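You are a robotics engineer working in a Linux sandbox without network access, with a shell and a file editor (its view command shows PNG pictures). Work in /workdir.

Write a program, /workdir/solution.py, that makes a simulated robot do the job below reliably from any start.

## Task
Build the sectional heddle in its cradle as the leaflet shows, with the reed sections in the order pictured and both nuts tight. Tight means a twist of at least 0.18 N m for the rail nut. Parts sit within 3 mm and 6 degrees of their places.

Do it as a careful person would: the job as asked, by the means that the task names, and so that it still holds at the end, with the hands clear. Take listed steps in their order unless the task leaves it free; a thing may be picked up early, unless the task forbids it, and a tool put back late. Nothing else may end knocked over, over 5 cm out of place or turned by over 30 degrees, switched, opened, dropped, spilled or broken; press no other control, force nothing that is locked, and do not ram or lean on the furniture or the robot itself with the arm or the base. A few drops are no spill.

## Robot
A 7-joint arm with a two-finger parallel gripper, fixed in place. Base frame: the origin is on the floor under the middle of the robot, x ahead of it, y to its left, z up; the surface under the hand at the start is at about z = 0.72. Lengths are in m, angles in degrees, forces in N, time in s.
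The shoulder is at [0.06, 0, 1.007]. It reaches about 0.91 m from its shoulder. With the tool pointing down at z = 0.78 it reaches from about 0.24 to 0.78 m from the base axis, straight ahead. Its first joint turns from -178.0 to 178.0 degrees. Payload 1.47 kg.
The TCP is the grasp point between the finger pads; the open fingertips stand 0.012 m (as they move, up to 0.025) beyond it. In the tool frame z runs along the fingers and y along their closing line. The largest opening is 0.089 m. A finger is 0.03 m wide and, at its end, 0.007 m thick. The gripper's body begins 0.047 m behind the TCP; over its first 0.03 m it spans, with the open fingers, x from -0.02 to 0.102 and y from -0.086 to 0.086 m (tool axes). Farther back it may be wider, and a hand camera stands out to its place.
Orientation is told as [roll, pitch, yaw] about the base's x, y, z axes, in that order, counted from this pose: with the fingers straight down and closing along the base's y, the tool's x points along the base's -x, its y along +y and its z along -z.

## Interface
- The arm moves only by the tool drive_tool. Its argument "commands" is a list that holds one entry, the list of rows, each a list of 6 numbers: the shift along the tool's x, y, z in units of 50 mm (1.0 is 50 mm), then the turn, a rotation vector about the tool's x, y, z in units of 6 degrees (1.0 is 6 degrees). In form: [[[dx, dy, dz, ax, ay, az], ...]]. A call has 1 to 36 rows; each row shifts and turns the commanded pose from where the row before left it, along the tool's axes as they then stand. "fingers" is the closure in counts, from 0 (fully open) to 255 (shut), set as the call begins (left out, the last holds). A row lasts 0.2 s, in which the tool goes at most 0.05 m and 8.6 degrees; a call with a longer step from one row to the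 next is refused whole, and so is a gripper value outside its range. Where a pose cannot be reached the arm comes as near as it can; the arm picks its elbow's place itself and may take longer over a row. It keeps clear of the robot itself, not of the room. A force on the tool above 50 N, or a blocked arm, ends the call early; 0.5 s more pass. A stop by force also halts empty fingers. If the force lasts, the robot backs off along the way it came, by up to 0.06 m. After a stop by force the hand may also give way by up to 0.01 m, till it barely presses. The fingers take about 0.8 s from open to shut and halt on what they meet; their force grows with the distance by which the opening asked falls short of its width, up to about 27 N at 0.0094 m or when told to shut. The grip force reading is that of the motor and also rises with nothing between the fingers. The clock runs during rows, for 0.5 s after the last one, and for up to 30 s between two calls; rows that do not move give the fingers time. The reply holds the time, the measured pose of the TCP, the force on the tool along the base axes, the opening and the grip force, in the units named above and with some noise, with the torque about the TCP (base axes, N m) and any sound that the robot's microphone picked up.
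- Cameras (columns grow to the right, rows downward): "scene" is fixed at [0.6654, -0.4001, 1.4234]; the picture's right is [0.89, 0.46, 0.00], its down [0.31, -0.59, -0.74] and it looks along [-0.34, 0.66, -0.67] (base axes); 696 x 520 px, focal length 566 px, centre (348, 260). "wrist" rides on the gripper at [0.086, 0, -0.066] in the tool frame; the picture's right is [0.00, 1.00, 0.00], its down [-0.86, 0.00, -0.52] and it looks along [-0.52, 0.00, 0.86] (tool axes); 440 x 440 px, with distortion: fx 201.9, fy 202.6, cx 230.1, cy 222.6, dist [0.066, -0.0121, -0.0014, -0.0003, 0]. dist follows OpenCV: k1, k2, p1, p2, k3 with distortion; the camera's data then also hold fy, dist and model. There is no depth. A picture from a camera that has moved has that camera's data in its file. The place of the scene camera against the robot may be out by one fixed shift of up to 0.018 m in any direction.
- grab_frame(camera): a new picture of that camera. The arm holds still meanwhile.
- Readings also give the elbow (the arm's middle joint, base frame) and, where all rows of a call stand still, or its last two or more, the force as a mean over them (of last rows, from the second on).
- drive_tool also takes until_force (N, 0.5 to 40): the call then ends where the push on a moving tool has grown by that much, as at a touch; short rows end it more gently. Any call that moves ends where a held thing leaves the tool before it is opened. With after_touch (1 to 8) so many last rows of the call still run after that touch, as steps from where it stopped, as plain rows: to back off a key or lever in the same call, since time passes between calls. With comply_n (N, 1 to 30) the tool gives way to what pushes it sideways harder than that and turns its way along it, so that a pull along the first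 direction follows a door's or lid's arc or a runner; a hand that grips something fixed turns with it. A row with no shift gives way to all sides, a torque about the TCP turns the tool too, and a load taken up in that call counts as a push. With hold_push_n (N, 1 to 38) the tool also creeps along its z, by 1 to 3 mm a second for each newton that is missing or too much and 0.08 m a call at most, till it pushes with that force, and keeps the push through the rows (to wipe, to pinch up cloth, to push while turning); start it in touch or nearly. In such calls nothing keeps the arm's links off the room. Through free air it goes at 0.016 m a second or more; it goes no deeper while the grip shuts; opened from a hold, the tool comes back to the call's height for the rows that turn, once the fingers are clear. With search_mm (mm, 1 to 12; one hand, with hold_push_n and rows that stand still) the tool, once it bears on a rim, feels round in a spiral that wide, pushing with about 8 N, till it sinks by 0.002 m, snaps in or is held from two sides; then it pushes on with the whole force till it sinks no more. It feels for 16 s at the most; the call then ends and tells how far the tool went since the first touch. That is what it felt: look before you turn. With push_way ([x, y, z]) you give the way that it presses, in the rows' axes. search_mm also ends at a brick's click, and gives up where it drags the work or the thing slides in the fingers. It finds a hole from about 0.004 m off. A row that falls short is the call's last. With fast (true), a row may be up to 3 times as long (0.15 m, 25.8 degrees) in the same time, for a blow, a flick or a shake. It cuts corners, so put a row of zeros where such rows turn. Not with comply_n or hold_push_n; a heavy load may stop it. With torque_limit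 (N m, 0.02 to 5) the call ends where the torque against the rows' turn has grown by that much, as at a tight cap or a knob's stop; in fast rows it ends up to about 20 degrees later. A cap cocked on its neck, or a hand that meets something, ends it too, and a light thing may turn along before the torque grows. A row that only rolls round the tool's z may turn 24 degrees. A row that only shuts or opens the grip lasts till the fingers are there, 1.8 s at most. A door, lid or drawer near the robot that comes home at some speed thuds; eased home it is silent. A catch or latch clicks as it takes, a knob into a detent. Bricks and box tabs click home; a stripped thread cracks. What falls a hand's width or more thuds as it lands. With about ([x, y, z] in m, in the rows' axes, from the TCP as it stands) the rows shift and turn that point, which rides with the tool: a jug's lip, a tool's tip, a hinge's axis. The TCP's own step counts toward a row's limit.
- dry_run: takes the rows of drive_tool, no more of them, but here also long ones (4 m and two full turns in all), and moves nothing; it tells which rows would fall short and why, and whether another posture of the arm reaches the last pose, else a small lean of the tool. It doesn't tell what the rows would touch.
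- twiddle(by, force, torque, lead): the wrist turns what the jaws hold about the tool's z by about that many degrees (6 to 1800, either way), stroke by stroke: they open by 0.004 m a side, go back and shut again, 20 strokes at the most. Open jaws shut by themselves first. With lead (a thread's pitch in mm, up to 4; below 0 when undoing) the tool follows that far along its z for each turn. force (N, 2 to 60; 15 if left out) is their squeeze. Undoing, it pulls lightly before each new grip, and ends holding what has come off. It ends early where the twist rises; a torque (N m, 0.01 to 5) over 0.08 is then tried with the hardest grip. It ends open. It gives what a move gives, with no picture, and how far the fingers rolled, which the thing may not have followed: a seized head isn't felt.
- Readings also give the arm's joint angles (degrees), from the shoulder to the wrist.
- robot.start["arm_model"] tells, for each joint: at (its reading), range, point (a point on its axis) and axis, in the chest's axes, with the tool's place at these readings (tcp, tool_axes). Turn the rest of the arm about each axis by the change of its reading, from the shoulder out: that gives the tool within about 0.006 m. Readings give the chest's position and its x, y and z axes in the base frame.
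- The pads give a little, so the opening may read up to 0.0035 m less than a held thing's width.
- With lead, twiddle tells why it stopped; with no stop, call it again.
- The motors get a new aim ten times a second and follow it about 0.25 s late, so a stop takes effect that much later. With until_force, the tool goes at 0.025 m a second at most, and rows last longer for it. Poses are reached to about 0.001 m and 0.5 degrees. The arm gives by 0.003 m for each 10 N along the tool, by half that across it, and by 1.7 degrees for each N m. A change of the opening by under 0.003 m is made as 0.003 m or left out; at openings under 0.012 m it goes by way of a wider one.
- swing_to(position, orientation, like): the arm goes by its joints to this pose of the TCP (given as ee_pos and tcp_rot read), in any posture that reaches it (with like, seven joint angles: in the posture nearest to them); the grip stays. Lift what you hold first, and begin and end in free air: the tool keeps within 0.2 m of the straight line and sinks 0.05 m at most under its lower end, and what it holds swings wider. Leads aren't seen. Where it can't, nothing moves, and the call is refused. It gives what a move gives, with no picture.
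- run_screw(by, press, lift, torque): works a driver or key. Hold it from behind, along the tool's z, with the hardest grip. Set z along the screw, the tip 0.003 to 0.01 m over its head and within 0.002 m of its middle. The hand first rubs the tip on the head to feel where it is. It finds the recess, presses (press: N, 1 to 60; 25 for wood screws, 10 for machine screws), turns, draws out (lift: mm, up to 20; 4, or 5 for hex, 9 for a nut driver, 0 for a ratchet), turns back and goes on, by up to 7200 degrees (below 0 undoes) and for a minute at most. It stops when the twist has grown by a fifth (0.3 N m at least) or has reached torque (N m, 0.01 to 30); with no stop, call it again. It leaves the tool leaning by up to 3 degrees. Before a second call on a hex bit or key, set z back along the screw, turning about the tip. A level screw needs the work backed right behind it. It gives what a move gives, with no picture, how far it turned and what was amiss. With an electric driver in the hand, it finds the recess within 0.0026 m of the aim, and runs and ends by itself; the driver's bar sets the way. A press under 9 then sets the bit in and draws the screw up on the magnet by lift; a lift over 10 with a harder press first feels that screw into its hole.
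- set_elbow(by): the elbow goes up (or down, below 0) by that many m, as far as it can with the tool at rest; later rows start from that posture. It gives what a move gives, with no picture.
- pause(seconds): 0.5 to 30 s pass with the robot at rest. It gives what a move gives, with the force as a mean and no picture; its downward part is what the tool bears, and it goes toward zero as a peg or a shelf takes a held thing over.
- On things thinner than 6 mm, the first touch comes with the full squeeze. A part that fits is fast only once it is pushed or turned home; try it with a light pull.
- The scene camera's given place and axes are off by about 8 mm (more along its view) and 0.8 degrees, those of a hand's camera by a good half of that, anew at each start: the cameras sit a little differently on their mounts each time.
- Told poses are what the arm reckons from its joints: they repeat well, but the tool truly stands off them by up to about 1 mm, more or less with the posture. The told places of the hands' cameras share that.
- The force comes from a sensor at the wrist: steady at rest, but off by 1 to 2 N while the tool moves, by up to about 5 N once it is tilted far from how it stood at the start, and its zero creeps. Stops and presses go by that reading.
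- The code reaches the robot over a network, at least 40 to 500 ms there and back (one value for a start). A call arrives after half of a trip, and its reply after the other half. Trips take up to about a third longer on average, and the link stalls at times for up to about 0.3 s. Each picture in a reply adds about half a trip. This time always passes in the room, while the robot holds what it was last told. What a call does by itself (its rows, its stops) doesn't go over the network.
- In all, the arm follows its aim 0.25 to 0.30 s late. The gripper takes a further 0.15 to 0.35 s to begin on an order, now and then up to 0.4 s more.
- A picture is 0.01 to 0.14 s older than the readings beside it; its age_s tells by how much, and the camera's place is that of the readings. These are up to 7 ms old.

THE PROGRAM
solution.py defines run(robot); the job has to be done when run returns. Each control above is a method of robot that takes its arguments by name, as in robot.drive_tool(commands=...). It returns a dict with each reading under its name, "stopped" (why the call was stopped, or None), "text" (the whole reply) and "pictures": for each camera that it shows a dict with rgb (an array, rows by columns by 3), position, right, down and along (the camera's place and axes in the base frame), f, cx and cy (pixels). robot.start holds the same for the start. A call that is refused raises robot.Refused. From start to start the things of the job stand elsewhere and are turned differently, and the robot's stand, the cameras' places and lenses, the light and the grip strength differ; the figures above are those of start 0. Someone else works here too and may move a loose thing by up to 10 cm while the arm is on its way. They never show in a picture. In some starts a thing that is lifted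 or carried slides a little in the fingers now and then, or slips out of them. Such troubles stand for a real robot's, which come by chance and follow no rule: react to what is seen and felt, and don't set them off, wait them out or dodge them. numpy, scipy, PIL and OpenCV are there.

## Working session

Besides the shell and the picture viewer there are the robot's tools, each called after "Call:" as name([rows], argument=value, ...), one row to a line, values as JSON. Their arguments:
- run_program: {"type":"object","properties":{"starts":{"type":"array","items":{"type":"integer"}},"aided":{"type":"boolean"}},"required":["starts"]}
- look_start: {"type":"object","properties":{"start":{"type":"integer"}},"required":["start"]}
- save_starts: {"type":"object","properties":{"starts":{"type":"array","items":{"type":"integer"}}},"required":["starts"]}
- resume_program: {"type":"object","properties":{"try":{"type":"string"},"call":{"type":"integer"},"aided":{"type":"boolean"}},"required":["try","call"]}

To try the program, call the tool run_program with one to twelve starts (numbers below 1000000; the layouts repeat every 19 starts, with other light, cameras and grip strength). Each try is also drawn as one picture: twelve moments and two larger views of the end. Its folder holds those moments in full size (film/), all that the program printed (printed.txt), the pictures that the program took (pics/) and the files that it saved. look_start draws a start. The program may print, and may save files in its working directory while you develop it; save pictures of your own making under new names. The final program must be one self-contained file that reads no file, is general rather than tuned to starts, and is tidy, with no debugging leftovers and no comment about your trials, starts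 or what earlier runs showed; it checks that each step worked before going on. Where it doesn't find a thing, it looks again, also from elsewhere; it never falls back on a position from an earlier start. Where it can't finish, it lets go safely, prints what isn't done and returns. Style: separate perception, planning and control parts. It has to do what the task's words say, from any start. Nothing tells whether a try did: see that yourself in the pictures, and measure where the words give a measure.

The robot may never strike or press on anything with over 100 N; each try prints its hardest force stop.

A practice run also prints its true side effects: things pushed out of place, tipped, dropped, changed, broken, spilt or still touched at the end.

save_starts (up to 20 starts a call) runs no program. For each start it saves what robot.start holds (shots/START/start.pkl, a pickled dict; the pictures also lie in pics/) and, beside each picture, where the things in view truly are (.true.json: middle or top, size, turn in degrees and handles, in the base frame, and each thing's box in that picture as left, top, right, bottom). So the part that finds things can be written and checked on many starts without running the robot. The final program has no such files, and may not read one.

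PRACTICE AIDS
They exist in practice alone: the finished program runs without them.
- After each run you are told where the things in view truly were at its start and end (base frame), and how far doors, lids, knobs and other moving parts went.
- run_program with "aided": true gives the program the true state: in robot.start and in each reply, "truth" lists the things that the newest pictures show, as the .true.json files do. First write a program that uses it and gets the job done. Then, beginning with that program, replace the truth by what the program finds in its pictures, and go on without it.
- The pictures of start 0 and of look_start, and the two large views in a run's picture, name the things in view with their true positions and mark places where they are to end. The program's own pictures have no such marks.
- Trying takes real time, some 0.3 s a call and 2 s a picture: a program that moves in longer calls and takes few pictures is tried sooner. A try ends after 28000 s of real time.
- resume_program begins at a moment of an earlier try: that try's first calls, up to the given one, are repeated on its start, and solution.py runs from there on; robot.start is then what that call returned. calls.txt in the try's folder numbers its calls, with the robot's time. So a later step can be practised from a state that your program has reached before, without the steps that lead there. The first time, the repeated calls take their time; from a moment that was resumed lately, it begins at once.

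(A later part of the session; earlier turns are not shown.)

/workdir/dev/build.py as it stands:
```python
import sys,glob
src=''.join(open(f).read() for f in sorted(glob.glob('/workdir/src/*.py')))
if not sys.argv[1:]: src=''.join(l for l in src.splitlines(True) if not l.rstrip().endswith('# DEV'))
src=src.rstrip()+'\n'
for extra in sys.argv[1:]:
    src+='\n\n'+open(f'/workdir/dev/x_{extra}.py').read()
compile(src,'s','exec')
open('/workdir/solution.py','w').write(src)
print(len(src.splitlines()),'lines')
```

Call:
run_program(starts=[0,3,5,8], aided=true)

```text
start 0: the program ran to its end; ended at 680 s after 353 calls; force stops 0; side effects: none; picture: runs/013_start0/film.png
truly, at the start (base frame, m): studded rail middle [0.453, 0.405, 0.789], turned -41.0 degrees; blue reed section middle [0.24, 0.502, 0.775], turned -45.0 degrees; white reed section middle [0.668, 0.181, 0.775], turned -45.0 degrees; yellow reed section middle [0.134, 0.396, 0.775], turned -45.0 degrees; yellow reed section middle [0.562, 0.074, 0.775], turned -45.0 degrees; white reed section middle [0.293, 0.555, 0.775], turned -45.0 degrees; blue reed section middle [0.509, 0.021, 0.775], turned -45.0 degrees; end post middle [0.177, 0.587, 0.759], turned -45.0 degrees; end post middle [0.7, 0.064, 0.759], turned -45.0 degrees; grooved rail middle [0.32, 0.211, 0.731], turned 146.0 degrees; rail nut middle [0.105, 0.529, 0.726], turned -154.0 degrees; rail nut middle [0.681, 0.023, 0.726], turned -113.0 degrees; red reed section middle [0.187, 0.449, 0.775], turned -45.0 degrees; heddle cradle middle [0.417, 0.304, 0.73], turned -45.0 degrees
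truly, at the end (base frame, m): studded rail middle [0.417, 0.305, 0.797], turned -45.0 degrees; blue reed section middle [0.336, 0.386, 0.791], turned -45.0 degrees; white reed section middle [0.477, 0.33, 0.729], turned 26.0 degrees; yellow reed section middle [0.401, 0.321, 0.791], turned -45.0 degrees; yellow reed section middle [0.433, 0.289, 0.791], turned -45.0 degrees; white reed section middle [0.293, 0.555, 0.775], turned -45.0 degrees; blue reed section middle [0.426, 0.194, 0.724], turned -114.0 degrees; end post middle [0.183, 0.487, 0.747], turned -148.0 degrees; end post middle [0.7, 0.064, 0.759], turned -45.0 degrees; grooved rail middle [0.32, 0.211, 0.731], turned 146.0 degrees; rail nut middle [0.132, 0.521, 0.726], turned -157.0 degrees; rail nut middle [0.681, 0.023, 0.726], turned -113.0 degrees; red reed section middle [0.187, 0.449, 0.775], turned -45.0 degrees; heddle cradle middle [0.417, 0.304, 0.73], turned -45.0 degrees; sectional heddle leaflet middle [0.577, 0.483, 0.853], turned -44.0 degrees

cpu 36.231945266000004 calls 354

start 3: the program ran to its end; ended at 721 s after 371 calls; force stops 0; side effects: none; picture: runs/013_start3/film.png
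truly, at the start (base frame, m): studded rail middle [0.539, 0.079, 0.789], turned -87.0 degrees; blue reed section middle [0.475, 0.385, 0.775], turned -90.0 degrees; white reed section middle [0.55, -0.145, 0.775], turned -90.0 degrees; yellow reed section middle [0.325, 0.385, 0.775], turned -90.0 degrees; yellow reed section middle [0.4, -0.145, 0.775], turned -90.0 degrees; white reed section middle [0.55, 0.385, 0.775], turned -90.0 degrees; blue reed section middle [0.325, -0.145, 0.775], turned -90.0 degrees; end post middle [0.49, 0.49, 0.759], turned -90.0 degrees; end post middle [0.49, -0.25, 0.759], turned -90.0 degrees; grooved rail middle [0.36, 0.074, 0.731], turned -96.0 degrees; rail nut middle [0.579, 0.464, 0.726], turned -127.0 degrees; rail nut middle [0.389, -0.227, 0.726], turned 135.0 degrees; red reed section middle [0.475, -0.145, 0.775], turned -90.0 degrees; heddle cradle middle [0.46, 0.12, 0.73], turned -90.0 degrees; sectional heddle leaflet middle [0.704, 0.12, 0.853], turned -90.0 degrees
truly, at the end (base frame, m): studded rail middle [0.46, 0.12, 0.797], turned -90.0 degrees; blue reed section middle [0.485, 0.424, 0.737], turned -8.0 degrees; white reed section middle [0.424, 0.037, 0.746], turned -90.0 degrees; yellow reed section middle [0.46, 0.143, 0.791], turned -90.0 degrees; yellow reed section middle [0.46, 0.098, 0.791], turned -90.0 degrees; white reed section middle [0.46, 0.189, 0.791], turned -90.0 degrees; blue reed section middle [0.414, 0.037, 0.73], turned 4.0 degrees; end post middle [0.583, 0.305, 0.729], turned 149.0 degrees; end post middle [0.49, -0.25, 0.759], turned -90.0 degrees; grooved rail middle [0.366, 0.083, 0.731], turned -96.0 degrees; rail nut middle [0.537, 0.342, 0.733], turned 150.0 degrees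; rail nut middle [0.389, -0.227, 0.726], turned 135.0 degrees; red reed section middle [0.4, 0.385, 0.775], turned -90.0 degrees; heddle cradle middle [0.46, 0.12, 0.73], turned -90.0 degrees; sectional heddle leaflet middle [0.704, 0.12, 0.853], turned -90.0 degrees

cpu 33.236309149 calls 372

start 5: the program ran to its end; ended at 678 s after 374 calls; force stops 0; side effects: none; picture: runs/013_start5/film.png
truly, at the start (base frame, m): studded rail middle [0.421, 0.52, 0.789], turned -45.0 degrees; blue reed section middle [0.169, 0.644, 0.775], turned -45.0 degrees; white reed section middle [0.597, 0.322, 0.775], turned -45.0 degrees; yellow reed section middle [0.063, 0.537, 0.775], turned -45.0 degrees; yellow reed section middle [0.491, 0.216, 0.775], turned -45.0 degrees; white reed section middle [0.222, 0.697, 0.775], turned -45.0 degrees; blue reed section middle [0.438, 0.163, 0.775], turned -45.0 degrees; end post middle [0.106, 0.728, 0.759], turned -45.0 degrees; end post middle [0.629, 0.205, 0.759], turned -45.0 degrees; grooved rail middle [0.253, 0.385, 0.731], turned 126.0 degrees; rail nut middle [0.319, 0.562, 0.726], turned 128.0 degrees; rail nut middle [0.575, 0.126, 0.726], turned -6.0 degrees; heddle cradle middle [0.346, 0.446, 0.73], turned -45.0 degrees; red reed section middle [0.116, 0.59, 0.775], turned -45.0 degrees; red reed section middle [0.544, 0.269, 0.775], turned -45.0 degrees
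truly, at the end (base frame, m): studded rail middle [0.346, 0.445, 0.797], turned -45.0 degrees; blue reed section middle [0.282, 0.624, 0.728], turned -22.0 degrees; white reed section middle [0.395, 0.396, 0.791], turned -45.0 degrees; yellow reed section middle [0.198, 0.531, 0.733], turned 43.0 degrees; yellow reed section middle [0.333, 0.402, 0.731], turned 46.0 degrees; white reed section middle [0.298, 0.494, 0.791], turned -45.0 degrees; blue reed section middle [0.428, 0.364, 0.791], turned -45.0 degrees; end post middle [0.242, 0.66, 0.729], turned 135.0 degrees; end post middle [0.629, 0.205, 0.759], turned -45.0 degrees; grooved rail middle [0.248, 0.383, 0.731], turned 124.0 degrees; rail nut middle [0.289, 0.367, 0.733], turned 90.0 degrees; rail nut middle [0.575, 0.126, 0.726], turned -6.0 degrees; red reed section middle [0.116, 0.59, 0.775], turned -45.0 degrees; heddle cradle middle [0.346, 0.446, 0.73], turned -45.0 degrees; sectional heddle leaflet middle [0.519, 0.618, 0.853], turned -45.0 degrees

cpu 34.901020022000004 calls 375

start 8: the program ran to its end; ended at 622 s after 318 calls; force stops 0; side effects: none; picture: runs/013_start8/film.png
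truly, at the start (base frame, m): studded rail middle [0.54, -0.086, 0.789], turned -87.0 degrees; blue reed section middle [0.475, 0.185, 0.775], turned -90.0 degrees; white reed section middle [0.55, -0.345, 0.775], turned -90.0 degrees; yellow reed section middle [0.325, 0.185, 0.775], turned -90.0 degrees; yellow reed section middle [0.4, -0.345, 0.775], turned -90.0 degrees; white reed section middle [0.55, 0.185, 0.775], turned -90.0 degrees; blue reed section middle [0.325, -0.345, 0.775], turned -90.0 degrees; end post middle [0.49, 0.29, 0.759], turned -90.0 degrees; end post middle [0.49, -0.45, 0.759], turned -90.0 degrees; grooved rail middle [0.31, -0.111, 0.731], turned -86.0 degrees; rail nut middle [0.34, 0.267, 0.726], turned -160.0 degrees; rail nut middle [0.486, -0.51, 0.726], turned -72.0 degrees; red reed section middle [0.4, 0.185, 0.775], turned -90.0 degrees; heddle cradle middle [0.46, -0.08, 0.73], turned -90.0 degrees
truly, at the end (base frame, m): studded rail middle [0.46, -0.081, 0.797], turned -90.0 degrees; blue reed section middle [0.459, 0.034, 0.791], turned -90.0 degrees; white reed section middle [0.459, -0.149, 0.791], turned -90.0 degrees; yellow reed section middle [0.407, 0.109, 0.75], turned -98.0 degrees; yellow reed section middle [0.388, -0.217, 0.735], turned -111.0 degrees; white reed section middle [0.55, 0.186, 0.775], turned -90.0 degrees; blue reed section middle [0.46, -0.195, 0.791], turned -90.0 degrees; end post middle [0.45, 0.14, 0.742], turned -177.0 degrees; end post middle [0.49, -0.45, 0.759], turned -90.0 degrees; grooved rail middle [0.31, -0.111, 0.731], turned -86.0 degrees; rail nut middle [0.361, 0.232, 0.726], turned -161.0 degrees; rail nut middle [0.486, -0.51, 0.726], turned -72.0 degrees; red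 reed section middle [0.4, 0.184, 0.775], turned -90.0 degrees; heddle cradle middle [0.46, -0.08, 0.73], turned -90.0 degrees; sectional heddle leaflet middle [0.704, -0.08, 0.853], turned -90.0 degrees

cpu 31.821627445 calls 319
```

```bash
cd /workdir; grep -h -A1 elbow runs/013*/out.txt | head -8 | cut -c1-200; python3 - <<'E'
import cv2,glob,numpy as np
ims=[cv2.imread(f'runs/013_start{s}/film.png')[600:1000,40:600] for s in(0,3,5,8)]
cv2.imwrite('v/v.png',np.vstack([np.hstack(ims[:2]),np.hstack(ims[2:])]))
print(sorted(glob.glob('runs/013_start0/film/*')))
ims=[cv2.imread(sorted(glob.glob(f'runs/013_start{s}/film/*scene*') or glob.glob(f'runs/013_start{s}/film/*'))[-1]) for s in(0,3,5,8)]
cv2.imwrite('v/v.png',np.vstack([np.hstack(ims[:2]),np.hstack(ims[2:])]))
E
python3 dev/build.py drop railonly rec
```

```text
   elbow [38.0, 14.2, -32.7, 107.9, 8.8, 60.5, -43.9] [0.168, 0.048, 1.2801] [0.5783, 0.0729, 0.9304]
   elbow [38.0, 14.2, -32.7, 107.9, 8.8, 60.5, -43.9] [0.168, 0.048, 1.2801] [0.5783, 0.0729, 0.9304] 36.4
   elbow [55.4, 19.6, -52.0, 112.3, 5.1, 46.0, 48.1] [0.167, 0.0819, 1.2721] [0.6142, 0.0364, 0.9205]
   elbow [44.5, 16.2, -39.8, 112.3, -2.1, 45.9, 53.0] [0.1689, 0.0599, 1.277] [0.6142, 0.0366, 0.9205] 43.5
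leaflet 0.1379952049144086 47 50
--
   elbow [44.9, 0.0, 30.8, 127.6, 18.2, 46.5, -71.3] [0.0732, 0.051, 1.3] [0.1392, 0.4709, 0.9199]
   elbow [44.9, -0.1, 30.8, 127.6, 18.2, 46.5, -71.3] [0.0732, 0.051, 1.3] [0.1391, 0.4709, 0.9199] 549.5
['runs/013_start0/film/00_0s.png', 'runs/013_start0/film/01_26s.png', 'runs/013_start0/film/02_56s.png', 'runs/013_start0/film/03_102s.png', 'runs/013_start0/film/04_127s.png', 'runs/013_start0/film/05_164s.png', 'runs/013_start0/film/06_217s.png', 'runs/013_start0/film/07_275s.png', 'runs/013_start0/film/08_344s.png', 'runs/013_start0/film/09_453s.png', 'runs/013_start0/film/10_561s.png', 'runs/013_start0/film/11_680s.png']
1705 lines
```

View /workdir/v/v.png

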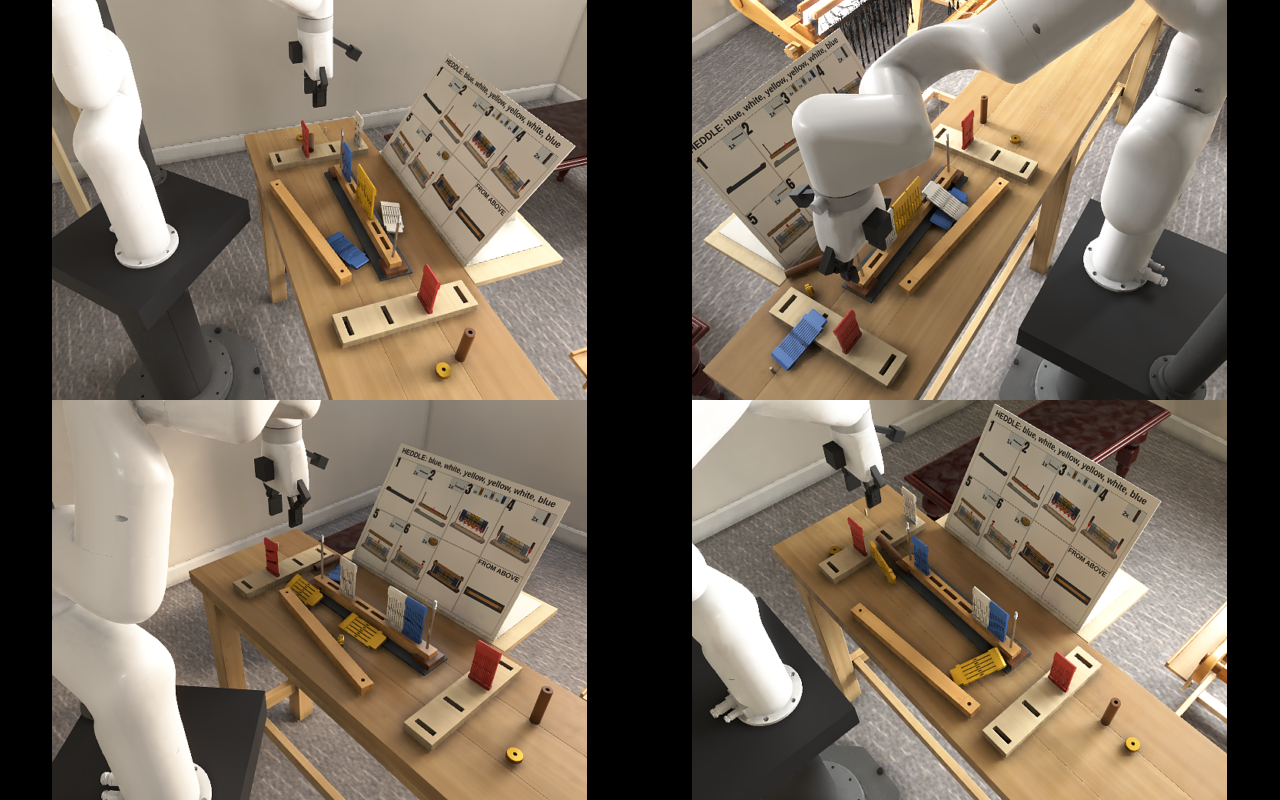

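```bash
cd /workdir; ls; ls src dev runs; wc -l src/*.py; cat src/a_head.py src/b_models.py
```

```text
dev
pics
runs
shots
solution.py
src
start0
v
dev:
_all.py
ba0.py
base0.py
brief.sh
build.py
dims.py
leaf.py
lib.py
mont.py
rect0.py
replay.py
show.sh
t_corr.py
t_cradle.py
t_det.py
t_drop.py
t_hand.py
t_hold.py
t_inh.py
t_leaf.py
t_mot.py
t_nut.py
t_nut2.py
t_off.py
t_plan.py
t_reach.py
t_reed.py
t_rp.py
t_slide.py
t_v.py
x_all.py
x_drop.py
x_railonly.py
x_rec.py
x_survey.py

runs:
002_start9
003_start0
004_start0
005_start0
006_start0
007_start1
007_start12
007_start18
007_start3
008_start3
009_start3
010_start3
011_start12
011_start18
011_start2
012_start1
012_start2
012_start4
012_start5
012_start6
012_start7
013_start0
013_start3
013_start5
013_start8

src:
a_head.py
b_models.py
c_vision.py
d_scene.py
e_plan.py
f_control.py
g_job.py
  126 src/a_head.py
  240 src/b_models.py
  305 src/c_vision.py
  270 src/d_scene.py
  272 src/e_plan.py
  317 src/f_control.py
  108 src/g_job.py
 1638 total
"""Builds the sectional heddle in its cradle, following the leaflet.

The file has five parts: geometry, part models, perception, planning and control; the job itself
comes last. Lengths are in metres and poses are 4 x 4 matrices in the robot's base frame.
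"""
import collections
import functools
import itertools

import cv2
import numpy as np
from scipy import fft
from scipy.optimize import least_squares, linear_sum_assignment
from scipy.spatial import ConvexHull, cKDTree
from scipy.spatial.transform import Rotation

MM = 0.001
DEG = np.pi / 180
inv = np.linalg.inv
norm = np.linalg.norm


# ======================================================================================
# Geometry
# ======================================================================================

def frame(axes=None, origin=(0, 0, 0)):
    pose = np.eye(4)
    if axes is not None:
        pose[:3, :3] = axes
    pose[:3, 3] = origin
    return pose


def shift(x=0.0, y=0.0, z=0.0):
    return frame(origin=(x, y, z))


def turn(axis, angle):
    return frame(Rotation.from_euler(axis, angle).as_matrix())


def twist(vector):
    """The pose for a shift and a rotation vector."""
    return frame(Rotation.from_rotvec(vector[3:]).as_matrix(), vector[:3])


def untwist(pose):
    return np.r_[pose[:3, 3], Rotation.from_matrix(pose[:3, :3]).as_rotvec()]


def moved(pose, points):
    return np.asarray(points) @ pose[:3, :3].T + pose[:3, 3]


def unit(vectors):
    return vectors / np.maximum(norm(vectors, axis=-1, keepdims=True), 1e-12)


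def wrap(angle):
    return (angle + np.pi) % (2 * np.pi) - np.pi


def heading(pose):
    return np.arctan2(pose[1, 0], pose[0, 0])


def lean(pose):
    return np.arccos(np.clip(pose[2, 2], -1, 1))


def upright(x, y, z, yaw=0.0):
    return shift(x, y, z) @ turn("z", yaw)


def levelled(pose):
    return upright(*pose[:3, 3], heading(pose))


def distance(a, b):
    return norm(a[:3, 3] - b[:3, 3])


class Solid:
    """A convex body, given by its corners."""

    def __init__(self, corners):
        self.corners = np.array(corners, float)
        self.planes = np.unique(ConvexHull(self.corners).equations.round(7), axis=0)
        self.middle = self.corners.mean(0)
        self.radius = norm(self.corners - self.middle, axis=1).max()

    def clearance(self, points):
        return (points @ self.planes[:, :3].T + self.planes[:, 3]).max(1)

    def hides(self, points, eye, margin):
        """Which of the points the body, grown by the margin, hides from the eye."""
        start = points @ self.planes[:, :3].T + self.planes[:, 3] - margin
        slope = (eye - points) @ self.planes[:, :3].T
        crossing = -start / np.where(np.abs(slope) < 1e-12, 1e-12, slope)
        enter = np.where(slope < 0, crossing, 0).max(1)
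        leave = np.where(slope >= 0, crossing, 1).min(1)
        return np.maximum(enter, 0) < np.minimum(leave, 1)

    def skin(self, spacing=5 * MM):
        """Points along all lines between the corners."""
        lines = [np.linspace(a, b, int(norm(b - a) / spacing) + 2)
                 for a, b in itertools.combinations(self.corners, 2)]
        return np.vstack(lines)

    def cloud(self, spacing=5 * MM):
        """Points all over the body's surface."""
        ranges = [np.linspace(a, b, int((b - a) / spacing) + 2) for a, b in zip(self.corners.min(0), self.corners.max(0))]
        grid = np.stack(np.meshgrid(*ranges), -1).reshape(-1, 3)
        depth = self.clearance(grid)
        return np.vstack([grid[(depth < 1e-6) & (depth > -spacing)], self.skin(spacing)])


def block(xs, ys, zs):
    return list(itertools.product(xs, ys, zs))


def span(half, middle=0.0):
    return middle - half, middle + half


# ======================================================================================
# Part models (origin under the middle of the part, x along it, z up)
# ======================================================================================

class Shape:
    """The edges that a camera sees of a part, and the solids that it consists of."""

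    def __init__(self, spacing, is_round=False):
        self.spacing, self.is_round = spacing, is_round
        self.points, self.tangents = np.zeros((0, 3)), np.zeros((0, 3))
        self.edge_ids, self.telling, self.faint = np.zeros(0, int), np.zeros(0, bool), np.zeros(0, bool)
        self.rods, self.solids = [], []

    def _add(self, points, tangents, telling, faint=False):
        self.faint = np.r_[self.faint, np.full(len(points), faint)]
        self.edge_ids = np.r_[self.edge_ids, np.full(len(points), len(self.points))]
        self.points = np.vstack([self.points, points])
        self.tangents = np.vstack([self.tangents, np.broadcast_to(tangents, points.shape)])
        self.telling = np.r_[self.telling, np.full(len(points), telling)]

    def line(self, a, b, telling=False, faint=False):
        """A search goes by the telling edges, which are level. Faint ones only show against other things."""
        a, b = np.array(a, float), np.array(b, float)
        count = max(4, int(norm(b - a) / self.spacing))
        inset = min(0.25, 1.5 * MM / norm(b - a))
        self._add(a + np.linspace(inset, 1 - inset, count)[:, None] * (b - a), unit(b - a), telling, faint)

    def outline(self, corners, z, telling=False):
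        for a, b in zip(corners, corners[1:] + corners[:1]):
            self.line((*a, z), (*b, z), telling)

    def rectangle(self, xs, ys, z, telling=False):
        self.outline([(xs[0], ys[0]), (xs[1], ys[0]), (xs[1], ys[1]), (xs[0], ys[1])], z, telling)

    def ring(self, x, radius, z, telling=False):
        angles = np.linspace(0, 2 * np.pi, max(16, int(2 * np.pi * radius / self.spacing)), False)
        cos, sin = np.cos(angles), np.sin(angles)
        self._add(np.c_[x + radius * cos, radius * sin, z + 0 * cos], np.c_[-sin, cos, 0 * cos], telling)

    def box(self, xs, ys, zs, telling=False):
        self.rectangle(xs, ys, zs[0])
        self.rectangle(xs, ys, zs[1], telling)
        for x, y in itertools.product(xs, ys):
            self.line((x, y, zs[0]), (x, y, zs[1]))
        self.solids.append(Solid(block(xs, ys, zs)))

    def rod(self, x, radius, zs):
        self.rods.append((np.array([x, 0, zs[0]]), np.array([x, 0, zs[1]]), radius))
        angles = np.arange(12) * np.pi / 6
        self.solids.append(Solid([(x + radius * np.cos(a), radius * np.sin(a), z) for a in angles for z in zs]))

    def edges_from(self, eye):
        """Points, tangents and edge numbers, with the outlines that the rods have from the eye."""
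        shown = ~self.faint
        for point, index in zip(self.points[self.faint], np.flatnonzero(self.faint)):
            behind = point + np.outer([0.3 * MM, 0.1], unit(point - eye))
            shown[index] = not any(solid.hides(behind[:1], behind[1], 0)[0] for solid in self.solids)
        points, tangents, ids = [self.points[shown]], [self.tangents[shown]], [self.edge_ids[shown]]
        for a, b, radius in self.rods:
            axis = unit(b - a)
            out = eye - a - (eye - a) @ axis * axis
            if norm(out) < 2 * radius:
                continue
            cos = radius / norm(out)
            spine = a + np.linspace(0.08, 0.92, max(3, int(norm(b - a) / self.spacing)))[:, None] * (b - a)
            for side in (-1, 1):
                points.append(spine + radius * (cos * unit(out) + side * np.sqrt(1 - cos ** 2) * np.cross(axis, unit(out))))
                tangents.append(np.broadcast_to(axis, spine.shape))
                ids.append(np.full(len(spine), -len(ids)))
        return np.vstack(points), np.vstack(tangents), np.concatenate(ids)

    def cloud(self):
        return np.vstack([solid.cloud() for solid in self.solids])


CRADLE_FLOOR, CRADLE_WALL = 8 * MM, 13 * MM
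RAIL_LENGTH, RAIL_WIDTH, STUDDED_HEIGHT, GROOVED_HEIGHT = 340 * MM, 26 * MM, 26 * MM, 22 * MM
STUD_X, STUD_TOP = 154 * MM, 139 * MM
POCKET_XS = (np.arange(6) - 2.5) * 46 * MM
REED_WIDTH, REED_THICKNESS, REED_HEIGHT, TENON = 44 * MM, 8 * MM, 104 * MM, 15 * MM
POST_RADIUS, POST_HEIGHT, PEG_HEIGHT = 9 * MM, 78 * MM, 24 * MM
NUT_RADIUS, NUT_HEIGHT, NUT_BOSS = 13 * MM, 12 * MM, 3 * MM
RACK_HEIGHT, SLOT_FLOOR = 18 * MM, 3 * MM
SLOT_YS = (np.arange(4) - 1.5) * 75 * MM
LEAFLET_LEAN = 30 * DEG


def cradle_shape():
    shape = Shape(4 * MM)
    shape.box(span(182 * MM), span(35 * MM), (0, CRADLE_FLOOR), telling=True)
    zs = CRADLE_FLOOR, CRADLE_FLOOR + CRADLE_WALL
    tip, inner, outer, gap, side = np.array([141, 170.5, 180.6, 13.5, 23.7]) * MM
    for s in (-1, 1):
        corners = [(s * tip, gap), (s * inner, gap), (s * inner, -gap), (s * tip, -gap),
                   (s * tip, -side), (s * outer, -side), (s * outer, side), (s * tip, side)]
        shape.outline(corners, zs[0])
        shape.outline(corners, zs[1], telling=True)
        shape.solids += [Solid(block((s * inner, s * outer), span(side), zs)),
                         Solid(block((s * tip, s * outer), (gap, side), zs)),
                         Solid(block((s * tip, s * outer), (-gap, -side), zs))]
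    return shape


def studded_rail_shape():
    shape, chamfer = Shape(4 * MM), 4 * MM
    shape.box(span(RAIL_LENGTH / 2), span(RAIL_WIDTH / 2), (chamfer, STUDDED_HEIGHT), telling=True)
    shape.solids.append(Solid(block(span(RAIL_LENGTH / 2 - chamfer), span(RAIL_WIDTH / 2 - chamfer), (0, chamfer))))
    for x in span(STUD_X):
        shape.rod(x, 2.9 * MM, (STUDDED_HEIGHT, STUD_TOP))
    for x in POCKET_XS:
        shape.rectangle(span(18.35 * MM, x), span(4.3 * MM), STUDDED_HEIGHT, telling=True)
    return shape


def grooved_rail_shape():
    shape = Shape(4 * MM)
    shape.box(span(RAIL_LENGTH / 2), span(RAIL_WIDTH / 2), (0, GROOVED_HEIGHT), telling=True)
    for x in span(STUD_X):
        shape.ring(x, 3.4 * MM, GROOVED_HEIGHT, telling=True)
    return shape


def reed_shape():
    shape = Shape(2.5 * MM)
    xs, ys, ridge, tenon = span(REED_WIDTH / 2), span(REED_THICKNESS / 2), span(1.5 * MM), span(18 * MM)
    bar_top, head, bevel, chamfer = np.array([23, 85, 100, 2]) * MM
    for side, end in itertools.product((0, 1), (-1, 1)):
        shape.line((tenon[side], 4 * MM * end, chamfer), (tenon[side], 4 * MM * end, TENON))
        shape.line((xs[side], 4 * MM * end, TENON), (xs[side], 4 * MM * end, bar_top))
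        shape.line((21 * MM * end, ys[side] / 2, bar_top), (21 * MM * end, ys[side] / 2, head))
        shape.line((xs[side], 4 * MM * end, head), (xs[side], 4 * MM * end, bevel))
        shape.line((xs[side], 2.2 * MM * end, head), (xs[side], 4 * MM * end, head))
        shape.line((xs[side], 4 * MM * end, bevel), (xs[side], ridge[1] * end, REED_HEIGHT))
    for side in (0, 1):
        for x, y, z in (tenon, ys, chamfer), (xs, ys, TENON), (xs, ys, bar_top), (xs, ys, bevel), (xs, ridge, REED_HEIGHT):
            shape.line((x[side], y[0], z), (x[side], y[1], z), telling=z >= bevel, faint=True)
        for y, z in (ys, bar_top), (ys, head), (ys, bevel), (ridge, REED_HEIGHT):
            shape.line((xs[0], y[side], z), (xs[1], y[side], z), telling=z >= bevel)
    shape.solids = [Solid(block(tenon, ys, (chamfer, TENON)) + block(span(16.5 * MM), span(2.5 * MM), [0])),
                    Solid(block(xs, ys, (TENON, bar_top))),
                    Solid(block(span(21 * MM), span(2 * MM), (bar_top, head))),
                    Solid(block(xs, ys, (head, bevel)) + block(xs, ridge, [REED_HEIGHT]))]
    return shape


def round_shape(radius, bottom, top, face, bore):
    shape = Shape(2 * MM, is_round=True)
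    shape.rod(0, radius, (bottom, top))
    shape.ring(0, radius, bottom)
    shape.ring(0, face, top, telling=True)
    shape.ring(0, bore, top, telling=True)
    return shape


def rack_shape():
    shape = Shape(5 * MM)
    shape.box(span(30 * MM), span(132.5 * MM), (0, RACK_HEIGHT), telling=True)
    return shape


def leaflet_shape():
    """The sheet, leaning back toward +y."""
    shape, rise = Shape(5 * MM), np.array([0, np.sin(LEAFLET_LEAN), np.cos(LEAFLET_LEAN)])
    for low in np.arange(0, 0.31, 0.01):
        shape.solids.append(Solid([s * rise + (x, y, 0) for s in (low, low + 0.01)
                                   for x in span(0.225) for y in (-3 * MM, 5 * MM)]))
    return shape


CRADLE, STUDDED_RAIL, GROOVED_RAIL = cradle_shape(), studded_rail_shape(), grooved_rail_shape()
REED, RACK, LEAFLET = reed_shape(), rack_shape(), leaflet_shape()
POST = round_shape(8.6 * MM, 0, POST_HEIGHT, 8.2 * MM, 3.2 * MM)
NUT = round_shape(12.7 * MM, NUT_BOSS, NUT_HEIGHT, 12.5 * MM, 2.8 * MM)
PEG = round_shape(3 * MM, 0, PEG_HEIGHT, 3 * MM, 1 * MM)

FINGER_WIDTH, FULL_OPENING = 30 * MM, 89 * MM
TOOL_DOWN = frame(np.diag([-1.0, 1.0, -1.0]))
CAMERA_ON_TOOL = shift(0.0865, 0, -0.066) @ turn("y", -31.17 * DEG) @ turn("z", 90 * DEG)
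HAND_BODY = [
    Solid(block(span(20 * MM), span(50 * MM), [-47 * MM]) + block(span(38 * MM), span(52 * MM), [-150 * MM])),
    Solid(block((-60 * MM, -30 * MM), span(18 * MM), (-122 * MM, -80 * MM))),
    Solid(block((-115 * MM, 115 * MM), span(60 * MM), (-290 * MM, -190 * MM))),
]
HAND_CAMERA = Solid(block((70 * MM, 112 * MM), span(15 * MM), (-100 * MM, -55 * MM)))


def fingertip(gap):
    """How far the fingertips stand beyond the TCP at this opening."""
    return np.sqrt((53 * MM) ** 2 - (gap / 2 - 10 * MM) ** 2) - 27.5 * MM


def finger_solids(gap):
    tip, half, solids = fingertip(gap), gap / 2, []
    knuckle = 53 * MM + 0.39 * gap
    for s in (-1, 1):
        solids.append(Solid(block(span(FINGER_WIDTH / 2), (s * half, s * (half + 7 * MM)), (tip - 42 * MM, tip))))
        solids.append(Solid(block(span(10 * MM), (s * half, s * (half + 14 * MM)), (tip - 50 * MM, tip - 8 * MM))))
        solids.append(Solid(block(span(15 * MM), (s * half, s * (half + 16 * MM)), [tip - 36 * MM])
                            + block(span(15 * MM), [s * half / 2], [-50 * MM])
                            + block(span(8 * MM), [s * knuckle], (-36 * MM - 0.25 * gap, -75 * MM))))
    return solids


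@functools.lru_cache(maxsize=None)
def hand_cloud(gap):
    return np.vstack([solid.cloud() for solid in finger_solids(gap) + [HAND_CAMERA]]
                     + [solid.cloud(8 * MM) for solid in HAND_BODY])


class Part:
    """A thing and its pose: in the base frame, or in the tool frame while it is held."""

    def __init__(self, name, shape, pose):
        self.name, self.shape, self.pose = name, shape, pose
        self.held = self.tight = False
        self.tint = None

    def pose_in(self, view):
        return view.tool @ self.pose if self.held else self.pose


class Seat:
    """Where a part belongs: its pose on a base, and over what height the base guides it there."""

    def __init__(self, name, shape, base, on_base, guided=0.0):
        self.name, self.shape, self.base, self.on_base, self.guided = name, shape, base, on_base, guided

    @property
    def pose(self):
        return self.base.pose @ self.on_base

    def takes(self, part):
        """Whether the part sits here; a nut may still be on its way down the thread."""
        offset = inv(self.pose) @ part.pose
        height = self.guided - 3 * MM if part.shape is NUT else 3 * MM
        return (part.name == self.name and not part.held and norm(offset[:2, 3]) < 3 * MM
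                and -3 * MM < offset[2, 3] < height and lean(offset) < 2.5 * DEG)
```

```bash
cd /workdir; cat src/c_vision.py
```

```text
# ======================================================================================
# Perception: pictures, edge search and edge fit
# ======================================================================================

class Camera:
    """Holds how a camera truly sits, relative to its told pose."""

    def __init__(self, on_hand):
        self.on_hand, self.error = on_hand, np.eye(4)


class View:
    """One picture, with the poses of its camera and of the hand."""

    def __init__(self, picture, camera, gap, tool=None):
        self.rgb, self.camera = np.asarray(picture["rgb"], np.uint8), camera
        axes = np.array([picture["right"], picture["down"], picture["along"]]).T
        self.told = frame(Rotation.from_matrix(axes).as_matrix(), picture["position"])
        self.tool = self.told @ inv(CAMERA_ON_TOOL) if camera.on_hand else tool
        self.focal = np.array([picture["f"], picture.get("fy", picture["f"])])
        self.centre = np.array([picture["cx"], picture["cy"]]) - 0.5
        self.lens = np.array(picture.get("dist", np.zeros(5)), float)
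        self.size = np.array(self.rgb.shape[1::-1])
        self.hand = finger_solids(gap) + (HAND_BODY[:1] if camera.on_hand else HAND_BODY + [HAND_CAMERA])
        lab = cv2.cvtColor(self.rgb.astype(np.float32) / 255, cv2.COLOR_RGB2Lab)
        self.lab = cv2.GaussianBlur(lab, (0, 0), 0.6)

    @property
    def pose(self):
        return self.told @ self.camera.error

    def pixels(self, points):
        """Where points given in the camera's own frame fall in the picture."""
        flat = np.clip(points[..., :2] / np.maximum(points[..., 2:], 1e-4), -1.45, 1.45)
        x, y = flat[..., 0], flat[..., 1]
        k1, k2, p1, p2, k3 = self.lens.tolist()
        r2 = x * x + y * y
        gain = 1 + r2 * (k1 + r2 * (k2 + r2 * k3))
        bent = np.stack([x * gain + 2 * p1 * x * y + p2 * (r2 + 2 * x * x),
                         y * gain + 2 * p2 * x * y + p1 * (r2 + 2 * y * y)], -1)
        return bent * self.focal + self.centre

    def project(self, points):
        return self.pixels(moved(inv(self.pose), points))

    def rays(self, pixels):
        matrix = np.array([[self.focal[0], 0, self.centre[0]], [0, self.focal[1], self.centre[1]], [0, 0, 1]])
        flat = cv2.undistortPointsIter(np.array(pixels, float)[:, None], matrix, self.lens, None, None, (3, 20, 1e-9))
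        return unit(np.c_[flat[:, 0], np.ones(len(flat))])

    def inside(self, pixels, border=4):
        return ((pixels >= border) & (pixels <= self.size - 1 - border)).all(-1)

    def open_area(self):
        """A picture that is 1 where the hand does not block the view."""
        mask = np.ones(self.rgb.shape[:2], np.uint8)
        for solid in self.hand:
            points = moved(inv(self.pose) @ self.tool, solid.skin(15 * MM))
            points = points[points[:, 2] > 5 * MM]
            if len(points) > 2:
                cv2.fillConvexPoly(mask, cv2.convexHull(self.pixels(points).round().astype(np.int32)), 0)
        return cv2.erode(mask, np.ones((9, 9), np.uint8))

    def hidden(self, points, parts, own=None):
        """Which of the points (base frame) lie behind the hand or one of the parts."""
        bodies = [(self.tool, self.hand, 0.7 * MM)]
        bodies += [(part.pose_in(self), part.shape.solids, -0.1 * MM if part is own else 0.5 * MM) for part in parts]
        hidden = np.zeros(len(points), bool)
        for pose, solids, margin in bodies:
            local, eye = moved(inv(pose), points), moved(inv(pose), self.pose[:3, 3])
            sight = unit(local - eye)
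            for solid in solids:
                reach = solid.middle - eye
                near = ~hidden & (reach @ reach - (sight @ reach) ** 2 < (solid.radius + 2 * MM) ** 2)
                if near.any():
                    hidden[near] = solid.hides(local[near], eye, margin)
        return hidden


def sample(image, pixels):
    pixels = np.asarray(pixels, np.float32)
    return cv2.remap(image, pixels[..., 0], pixels[..., 1], cv2.INTER_LINEAR, borderMode=cv2.BORDER_REPLICATE)


def edge_field(lab, floor):
    """Edge strength (0 to 1) as the size of a complex number whose angle is twice that of the edge's normal."""
    slope = cv2.Sobel(lab, cv2.CV_32F, 1, 0, scale=1 / 8) + 1j * cv2.Sobel(lab, cv2.CV_32F, 0, 1, scale=1 / 8)
    return (slope ** 2).sum(2) / ((np.abs(slope) ** 2).sum(2) + floor ** 2)


def balanced(tangents, weights):
    """Weights that add up to 1 and keep a part's long edges from drowning out its short ones."""
    ways = np.abs(tangents).argmax(1)
    weights = weights / np.sqrt(np.bincount(ways, weights)[ways] + 5)
    return weights / weights.sum()


class TableMap:
    """Edges that several views agree on, in level planes over a stretch of the table."""

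    def __init__(self, views, origin, half_size, cell=2 * MM):
        self.views, self.origin, self.cell = views, origin, cell
        self.low = -np.array(half_size)
        self.xs, self.ys = np.meshgrid(*[np.arange(-half, half, cell) for half in half_size])
        self.padded = [fft.next_fast_len(n + int(0.2 / cell)) for n in self.xs.shape]
        self.masks, self.spectra = [view.open_area() for view in views], {}

    def _spectrum(self, z):
        if z not in self.spectra:
            total, weights = 0, 0.5 if len(self.views) > 1 else 1e-3
            points = np.dstack([self.xs, self.ys, np.full(self.xs.shape, z)])
            for view, mask in zip(self.views, self.masks):
                pixels = view.pixels(moved(inv(view.pose) @ self.origin, points))
                du, dv = np.gradient(pixels, axis=1), np.gradient(pixels, axis=0)
                detail = np.abs(du[..., 0] * dv[..., 1] - du[..., 1] * dv[..., 0]) / np.maximum(
                    np.maximum(norm(du, axis=2), norm(dv, axis=2)), 1e-6)
                weight = np.minimum(detail / self.cell * 2 * MM, 1.2) ** 2 * view.inside(pixels) * sample(mask, pixels)
                total, weights = total + weight * edge_field(sample(view.lab, pixels), 2.5), weights + weight
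            self.spectra[z] = fft.fft2((total / weights).astype(np.complex64), self.padded)
        return self.spectra[z]

    def search(self, shape, base=0.0, count=6):
        """The likeliest poses of a part that stands at this height over the table, the best first."""
        points, tangents = shape.points[shape.telling], shape.tangents[shape.telling]
        spots = (points[:, 0] + 1j * points[:, 1]) / self.cell
        normals = -(tangents[:, 0] + 1j * tangents[:, 1]) ** 2 * balanced(tangents, np.ones(len(points)))
        levels = (points[:, 2] + base).round(4)
        yaws = [0.0] if shape.is_round else np.linspace(0, np.pi, int(np.pi * np.abs(spots).max() / 1.2), False)
        best, best_yaw = np.full(self.xs.shape, -1.0), np.zeros(self.xs.shape)
        for yaw in yaws:
            spin, product = np.exp(1j * yaw), 0
            for z in np.unique(levels):
                at, pattern = spots[levels == z] * spin, np.zeros(self.padded, np.complex64)
                np.add.at(pattern, (at.imag.round().astype(int), at.real.round().astype(int)),
                          normals[levels == z] * spin ** 2)
                product = product + self._spectrum(z) * np.conj(fft.fft2(pattern))
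            score = fft.ifft2(product).real[:best.shape[0], :best.shape[1]]
            best_yaw[score > best] = yaw
            best = np.maximum(best, score)
        found = []
        for _ in range(count):
            i = np.unravel_index(best.argmax(), best.shape)
            found.append(self.origin @ upright(self.xs[i], self.ys[i], base, best_yaw[i]))
            best[np.hypot(self.xs - self.xs[i], self.ys - self.ys[i]) < 15 * MM] = -1
        return found


class Outline:
    """The edge points of one part that one view should show."""

    def __init__(self, part, view, parts):
        self.part, self.view = part, view
        pose = part.pose_in(view)
        self.points, self.tangents, self.ids = part.shape.edges_from(moved(inv(pose), view.pose[:3, 3]))
        pixels, normals, gain = self.drawn()
        keep = view.inside(pixels) & (gain * part.shape.spacing > 0.5)
        keep[keep] = ~view.hidden(moved(pose, self.points[keep]), {part, *parts}, part)
        self.points, self.tangents, self.ids = self.points[keep], self.tangents[keep], self.ids[keep]
        pixels, normals = pixels[keep], normals[keep]
        self.weights = np.minimum(gain[keep] * part.shape.spacing / 3, 1)
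        if len(pixels):
            i, j = cKDTree(pixels).query_pairs(5, output_type="ndarray").T
            apart = np.abs(((pixels[i] - pixels[j]) * normals[i]).sum(1))
            crowded = ((self.ids[i] != self.ids[j]) & (apart > 0.4) & (apart < 2.2)
                       & (np.abs((normals[i] * normals[j]).sum(1)) > 0.9))
            self.weights[np.unique(np.r_[i[crowded], j[crowded]])] *= 0.25

    def in_camera(self):
        return inv(self.view.pose) @ self.part.pose_in(self.view)

    def drawn(self):
        """Pixels, normals and pixels per metre along the edge."""
        pose = self.in_camera()
        pixels = self.view.pixels(moved(pose, self.points))
        along = (self.view.pixels(moved(pose, self.points + 1e-4 * self.tangents)) - pixels) / 1e-4
        return pixels, unit(along) @ [[0, 1], [-1, 0]], norm(along, axis=1)

    def measure(self, reach):
        """For each point: how many pixels off the nearest good edge lies, and its contrast (0 for none)."""
        pixels, normals, _ = self.drawn()
        steps = np.arange(-np.ceil(4 * reach + 3), np.ceil(4 * reach + 3) + 1) / 2
        across = pixels[:, None] + steps[None, :, None] * normals[:, None]
        along = (normals @ [[0, -1], [1, 0]])[:, None]
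        before, middle, after = (sample(self.view.lab, across + k * along) for k in (-1, 0, 1))
        profile = (before + middle + after) / 3
        slope = norm(profile[:, 2:] - profile[:, :-2], axis=2)
        askew = norm(after - before, axis=2)[:, 2:-2] / 2
        left, peak, right = slope[:, :-2], slope[:, 1:-1], slope[:, 2:]
        offsets = steps[2:-2] + 0.25 * (right - left) / np.maximum(2 * peak - left - right, 1e-6)
        real = (peak > left) & (peak >= right) & (peak > 1.2) & (askew < 0.7 * peak)
        merit = real * peak / (peak + 6) * np.exp(-0.5 * np.minimum((offsets / reach) ** 2, 50))
        pick = np.arange(len(pixels)), merit.argmax(1)
        return np.where(real[pick], offsets[pick], 0), peak[pick] * real[pick]

    def slopes(self):
        """How the points move along their normals with the part's pose, and with the camera's."""
        pose = self.in_camera()
        points = moved(pose, self.points)
        pixels, normals, _ = self.drawn()
        by_camera = np.stack([((self.view.pixels(points + step) - pixels) * normals).sum(1)
                              for step in np.eye(3) * 1e-5], 1) / 1e-5
        by_part = by_camera @ pose[:3, :3]
        return np.c_[by_part, np.cross(self.points, by_part)], -np.c_[by_camera, np.cross(points, by_camera)]


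def outlines(part, views, parts):
    return [outline for outline in (Outline(part, view, parts) for view in views) if len(outline.points) > 3]


def support(part, views, parts):
    """The share of a part's outline that the pictures bear out; 0 if too little of it is in sight."""
    seen = outlines(part, views, parts)
    if sum(outline.weights.sum() for outline in seen) < 10:
        return 0.0
    offsets, contrast = np.hstack([outline.measure(1.0) for outline in seen])
    weights = balanced(np.vstack([o.tangents for o in seen]), np.concatenate([o.weights for o in seen]))
    return weights @ ((np.abs(offsets) < 1.0) & (contrast > 2))


def fit(leeway, views, parts, reaches=(3, 2, 1.5, 1, 1, 0.8), also=()):
    """Moves parts and cameras till the outlines lie on the pictures' edges.

    leeway maps each part or camera that may move to the spread allowed in its six freedoms; the parts
    in also are matched but stay put. Returns the spread that is left for each."""
    free = list(leeway)
    slot = {thing: slice(6 * k, 6 * k + 6) for k, thing in enumerate(free)}
    stiffness = np.concatenate([1 / np.square(leeway[thing]) for thing in free])
    travelled = np.zeros(6 * len(free))
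    for number, reach in enumerate(reaches):
        if number % 3 == 0:
            seen = [o for part in [*free, *also] if isinstance(part, Part) for o in outlines(part, views, parts)]
        normal, pull = np.diag(stiffness), -stiffness * travelled
        for outline in seen:
            offsets, contrast = outline.measure(reach)
            weights = outline.weights * contrast / (contrast + 4) / (1 + (offsets / (0.5 * reach)) ** 2) ** 2 / 0.5 ** 2
            slopes = np.zeros((len(offsets), len(travelled)))
            for thing, slope in zip((outline.part, outline.view.camera), outline.slopes()):
                if thing in slot:
                    slopes[:, slot[thing]] = slope
            normal += slopes.T @ (weights[:, None] * slopes)
            pull += slopes.T @ (weights * offsets)
        step = np.linalg.solve(normal, pull)
        travelled += step
        for thing in free:
            if isinstance(thing, Part):
                thing.pose = thing.pose @ twist(step[slot[thing]])
            else:
                thing.error = thing.error @ twist(step[slot[thing]])
    spread = np.sqrt(np.diag(inv(normal)))
    return {thing: spread[slot[thing]] for thing in free}


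def spreads(x, y, z, roll, pitch, yaw):
    """Six spreads from millimetres and degrees."""
    return np.array([x * MM, y * MM, z * MM, roll * DEG, pitch * DEG, yaw * DEG])


CAMERA_LEEWAY = spreads(10, 10, 20, 1, 1, 1)


def match_features(views):
    """For pairs of views: the two views and the rays, in each camera's frame, to features that both show."""
    sift, matcher, features = cv2.SIFT_create(contrastThreshold=0.02), cv2.BFMatcher(), []
    for view in views:
        keys, codes = sift.detectAndCompute(cv2.cvtColor(view.rgb, cv2.COLOR_RGB2GRAY),
                                            cv2.erode(view.open_area(), np.ones((31, 31), np.uint8)))
        if len(keys) > 10:
            features.append((view, view.rays(np.array([key.pt for key in keys]) - 0.25), codes))
    matches = []
    for (a, rays_a, codes_a), (b, rays_b, codes_b) in itertools.combinations(features, 2):
        good = [m for m, rival in matcher.knnMatch(codes_a, codes_b, k=2) if m.distance < 0.75 * rival.distance]
        if good and distance(a.told, b.told) > 30 * MM:
            matches.append((a, b, rays_a[[m.queryIdx for m in good]], rays_b[[m.trainIdx for m in good]]))
    return matches


def calibrate(camera, matches):
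    """Finds how the hand's camera sits from how features move between views."""
    def misses(vector):
        error, rows = twist(vector), [vector / CAMERA_LEEWAY * 0.3]
        for a, b, rays_a, rays_b in matches:
            motion = inv(a.told @ error) @ b.told @ error
            turned, base = rays_b @ motion[:3, :3].T, unit(motion[:3, 3])
            plane_a, plane_b = np.cross(base, rays_a), np.cross(base, turned)
            rows.append(a.focal[0] * (plane_a * turned).sum(1) / np.sqrt((plane_a ** 2 + plane_b ** 2).sum(1)))
        return np.concatenate(rows)

    vector = np.zeros(6)
    for scale in (3, 1, 0.4):
        vector = least_squares(misses, vector, loss="cauchy", f_scale=scale, x_scale=0.01).x
    camera.error = twist(vector)


def triangulate(matches):
    """The places (base frame) of the matched features whose rays meet."""
    points = [np.zeros((0, 3))]
    for a, b, rays_a, rays_b in matches:
        rays_a, rays_b = rays_a @ a.pose[:3, :3].T, rays_b @ b.pose[:3, :3].T
        base, normals = (b.pose - a.pose)[:3, 3], np.cross(rays_a, rays_b)
        ranges = (np.cross(base, rays_b) * normals).sum(1) / np.maximum((normals ** 2).sum(1), 1e-9)
        good = (norm(normals, axis=1) > 0.12) & (np.abs(unit(normals) @ base) < 1.5 * MM) & (ranges > 0)
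        points.append((a.pose[:3, 3] + ranges[:, None] * rays_a)[good])
    return np.vstack(points)
```

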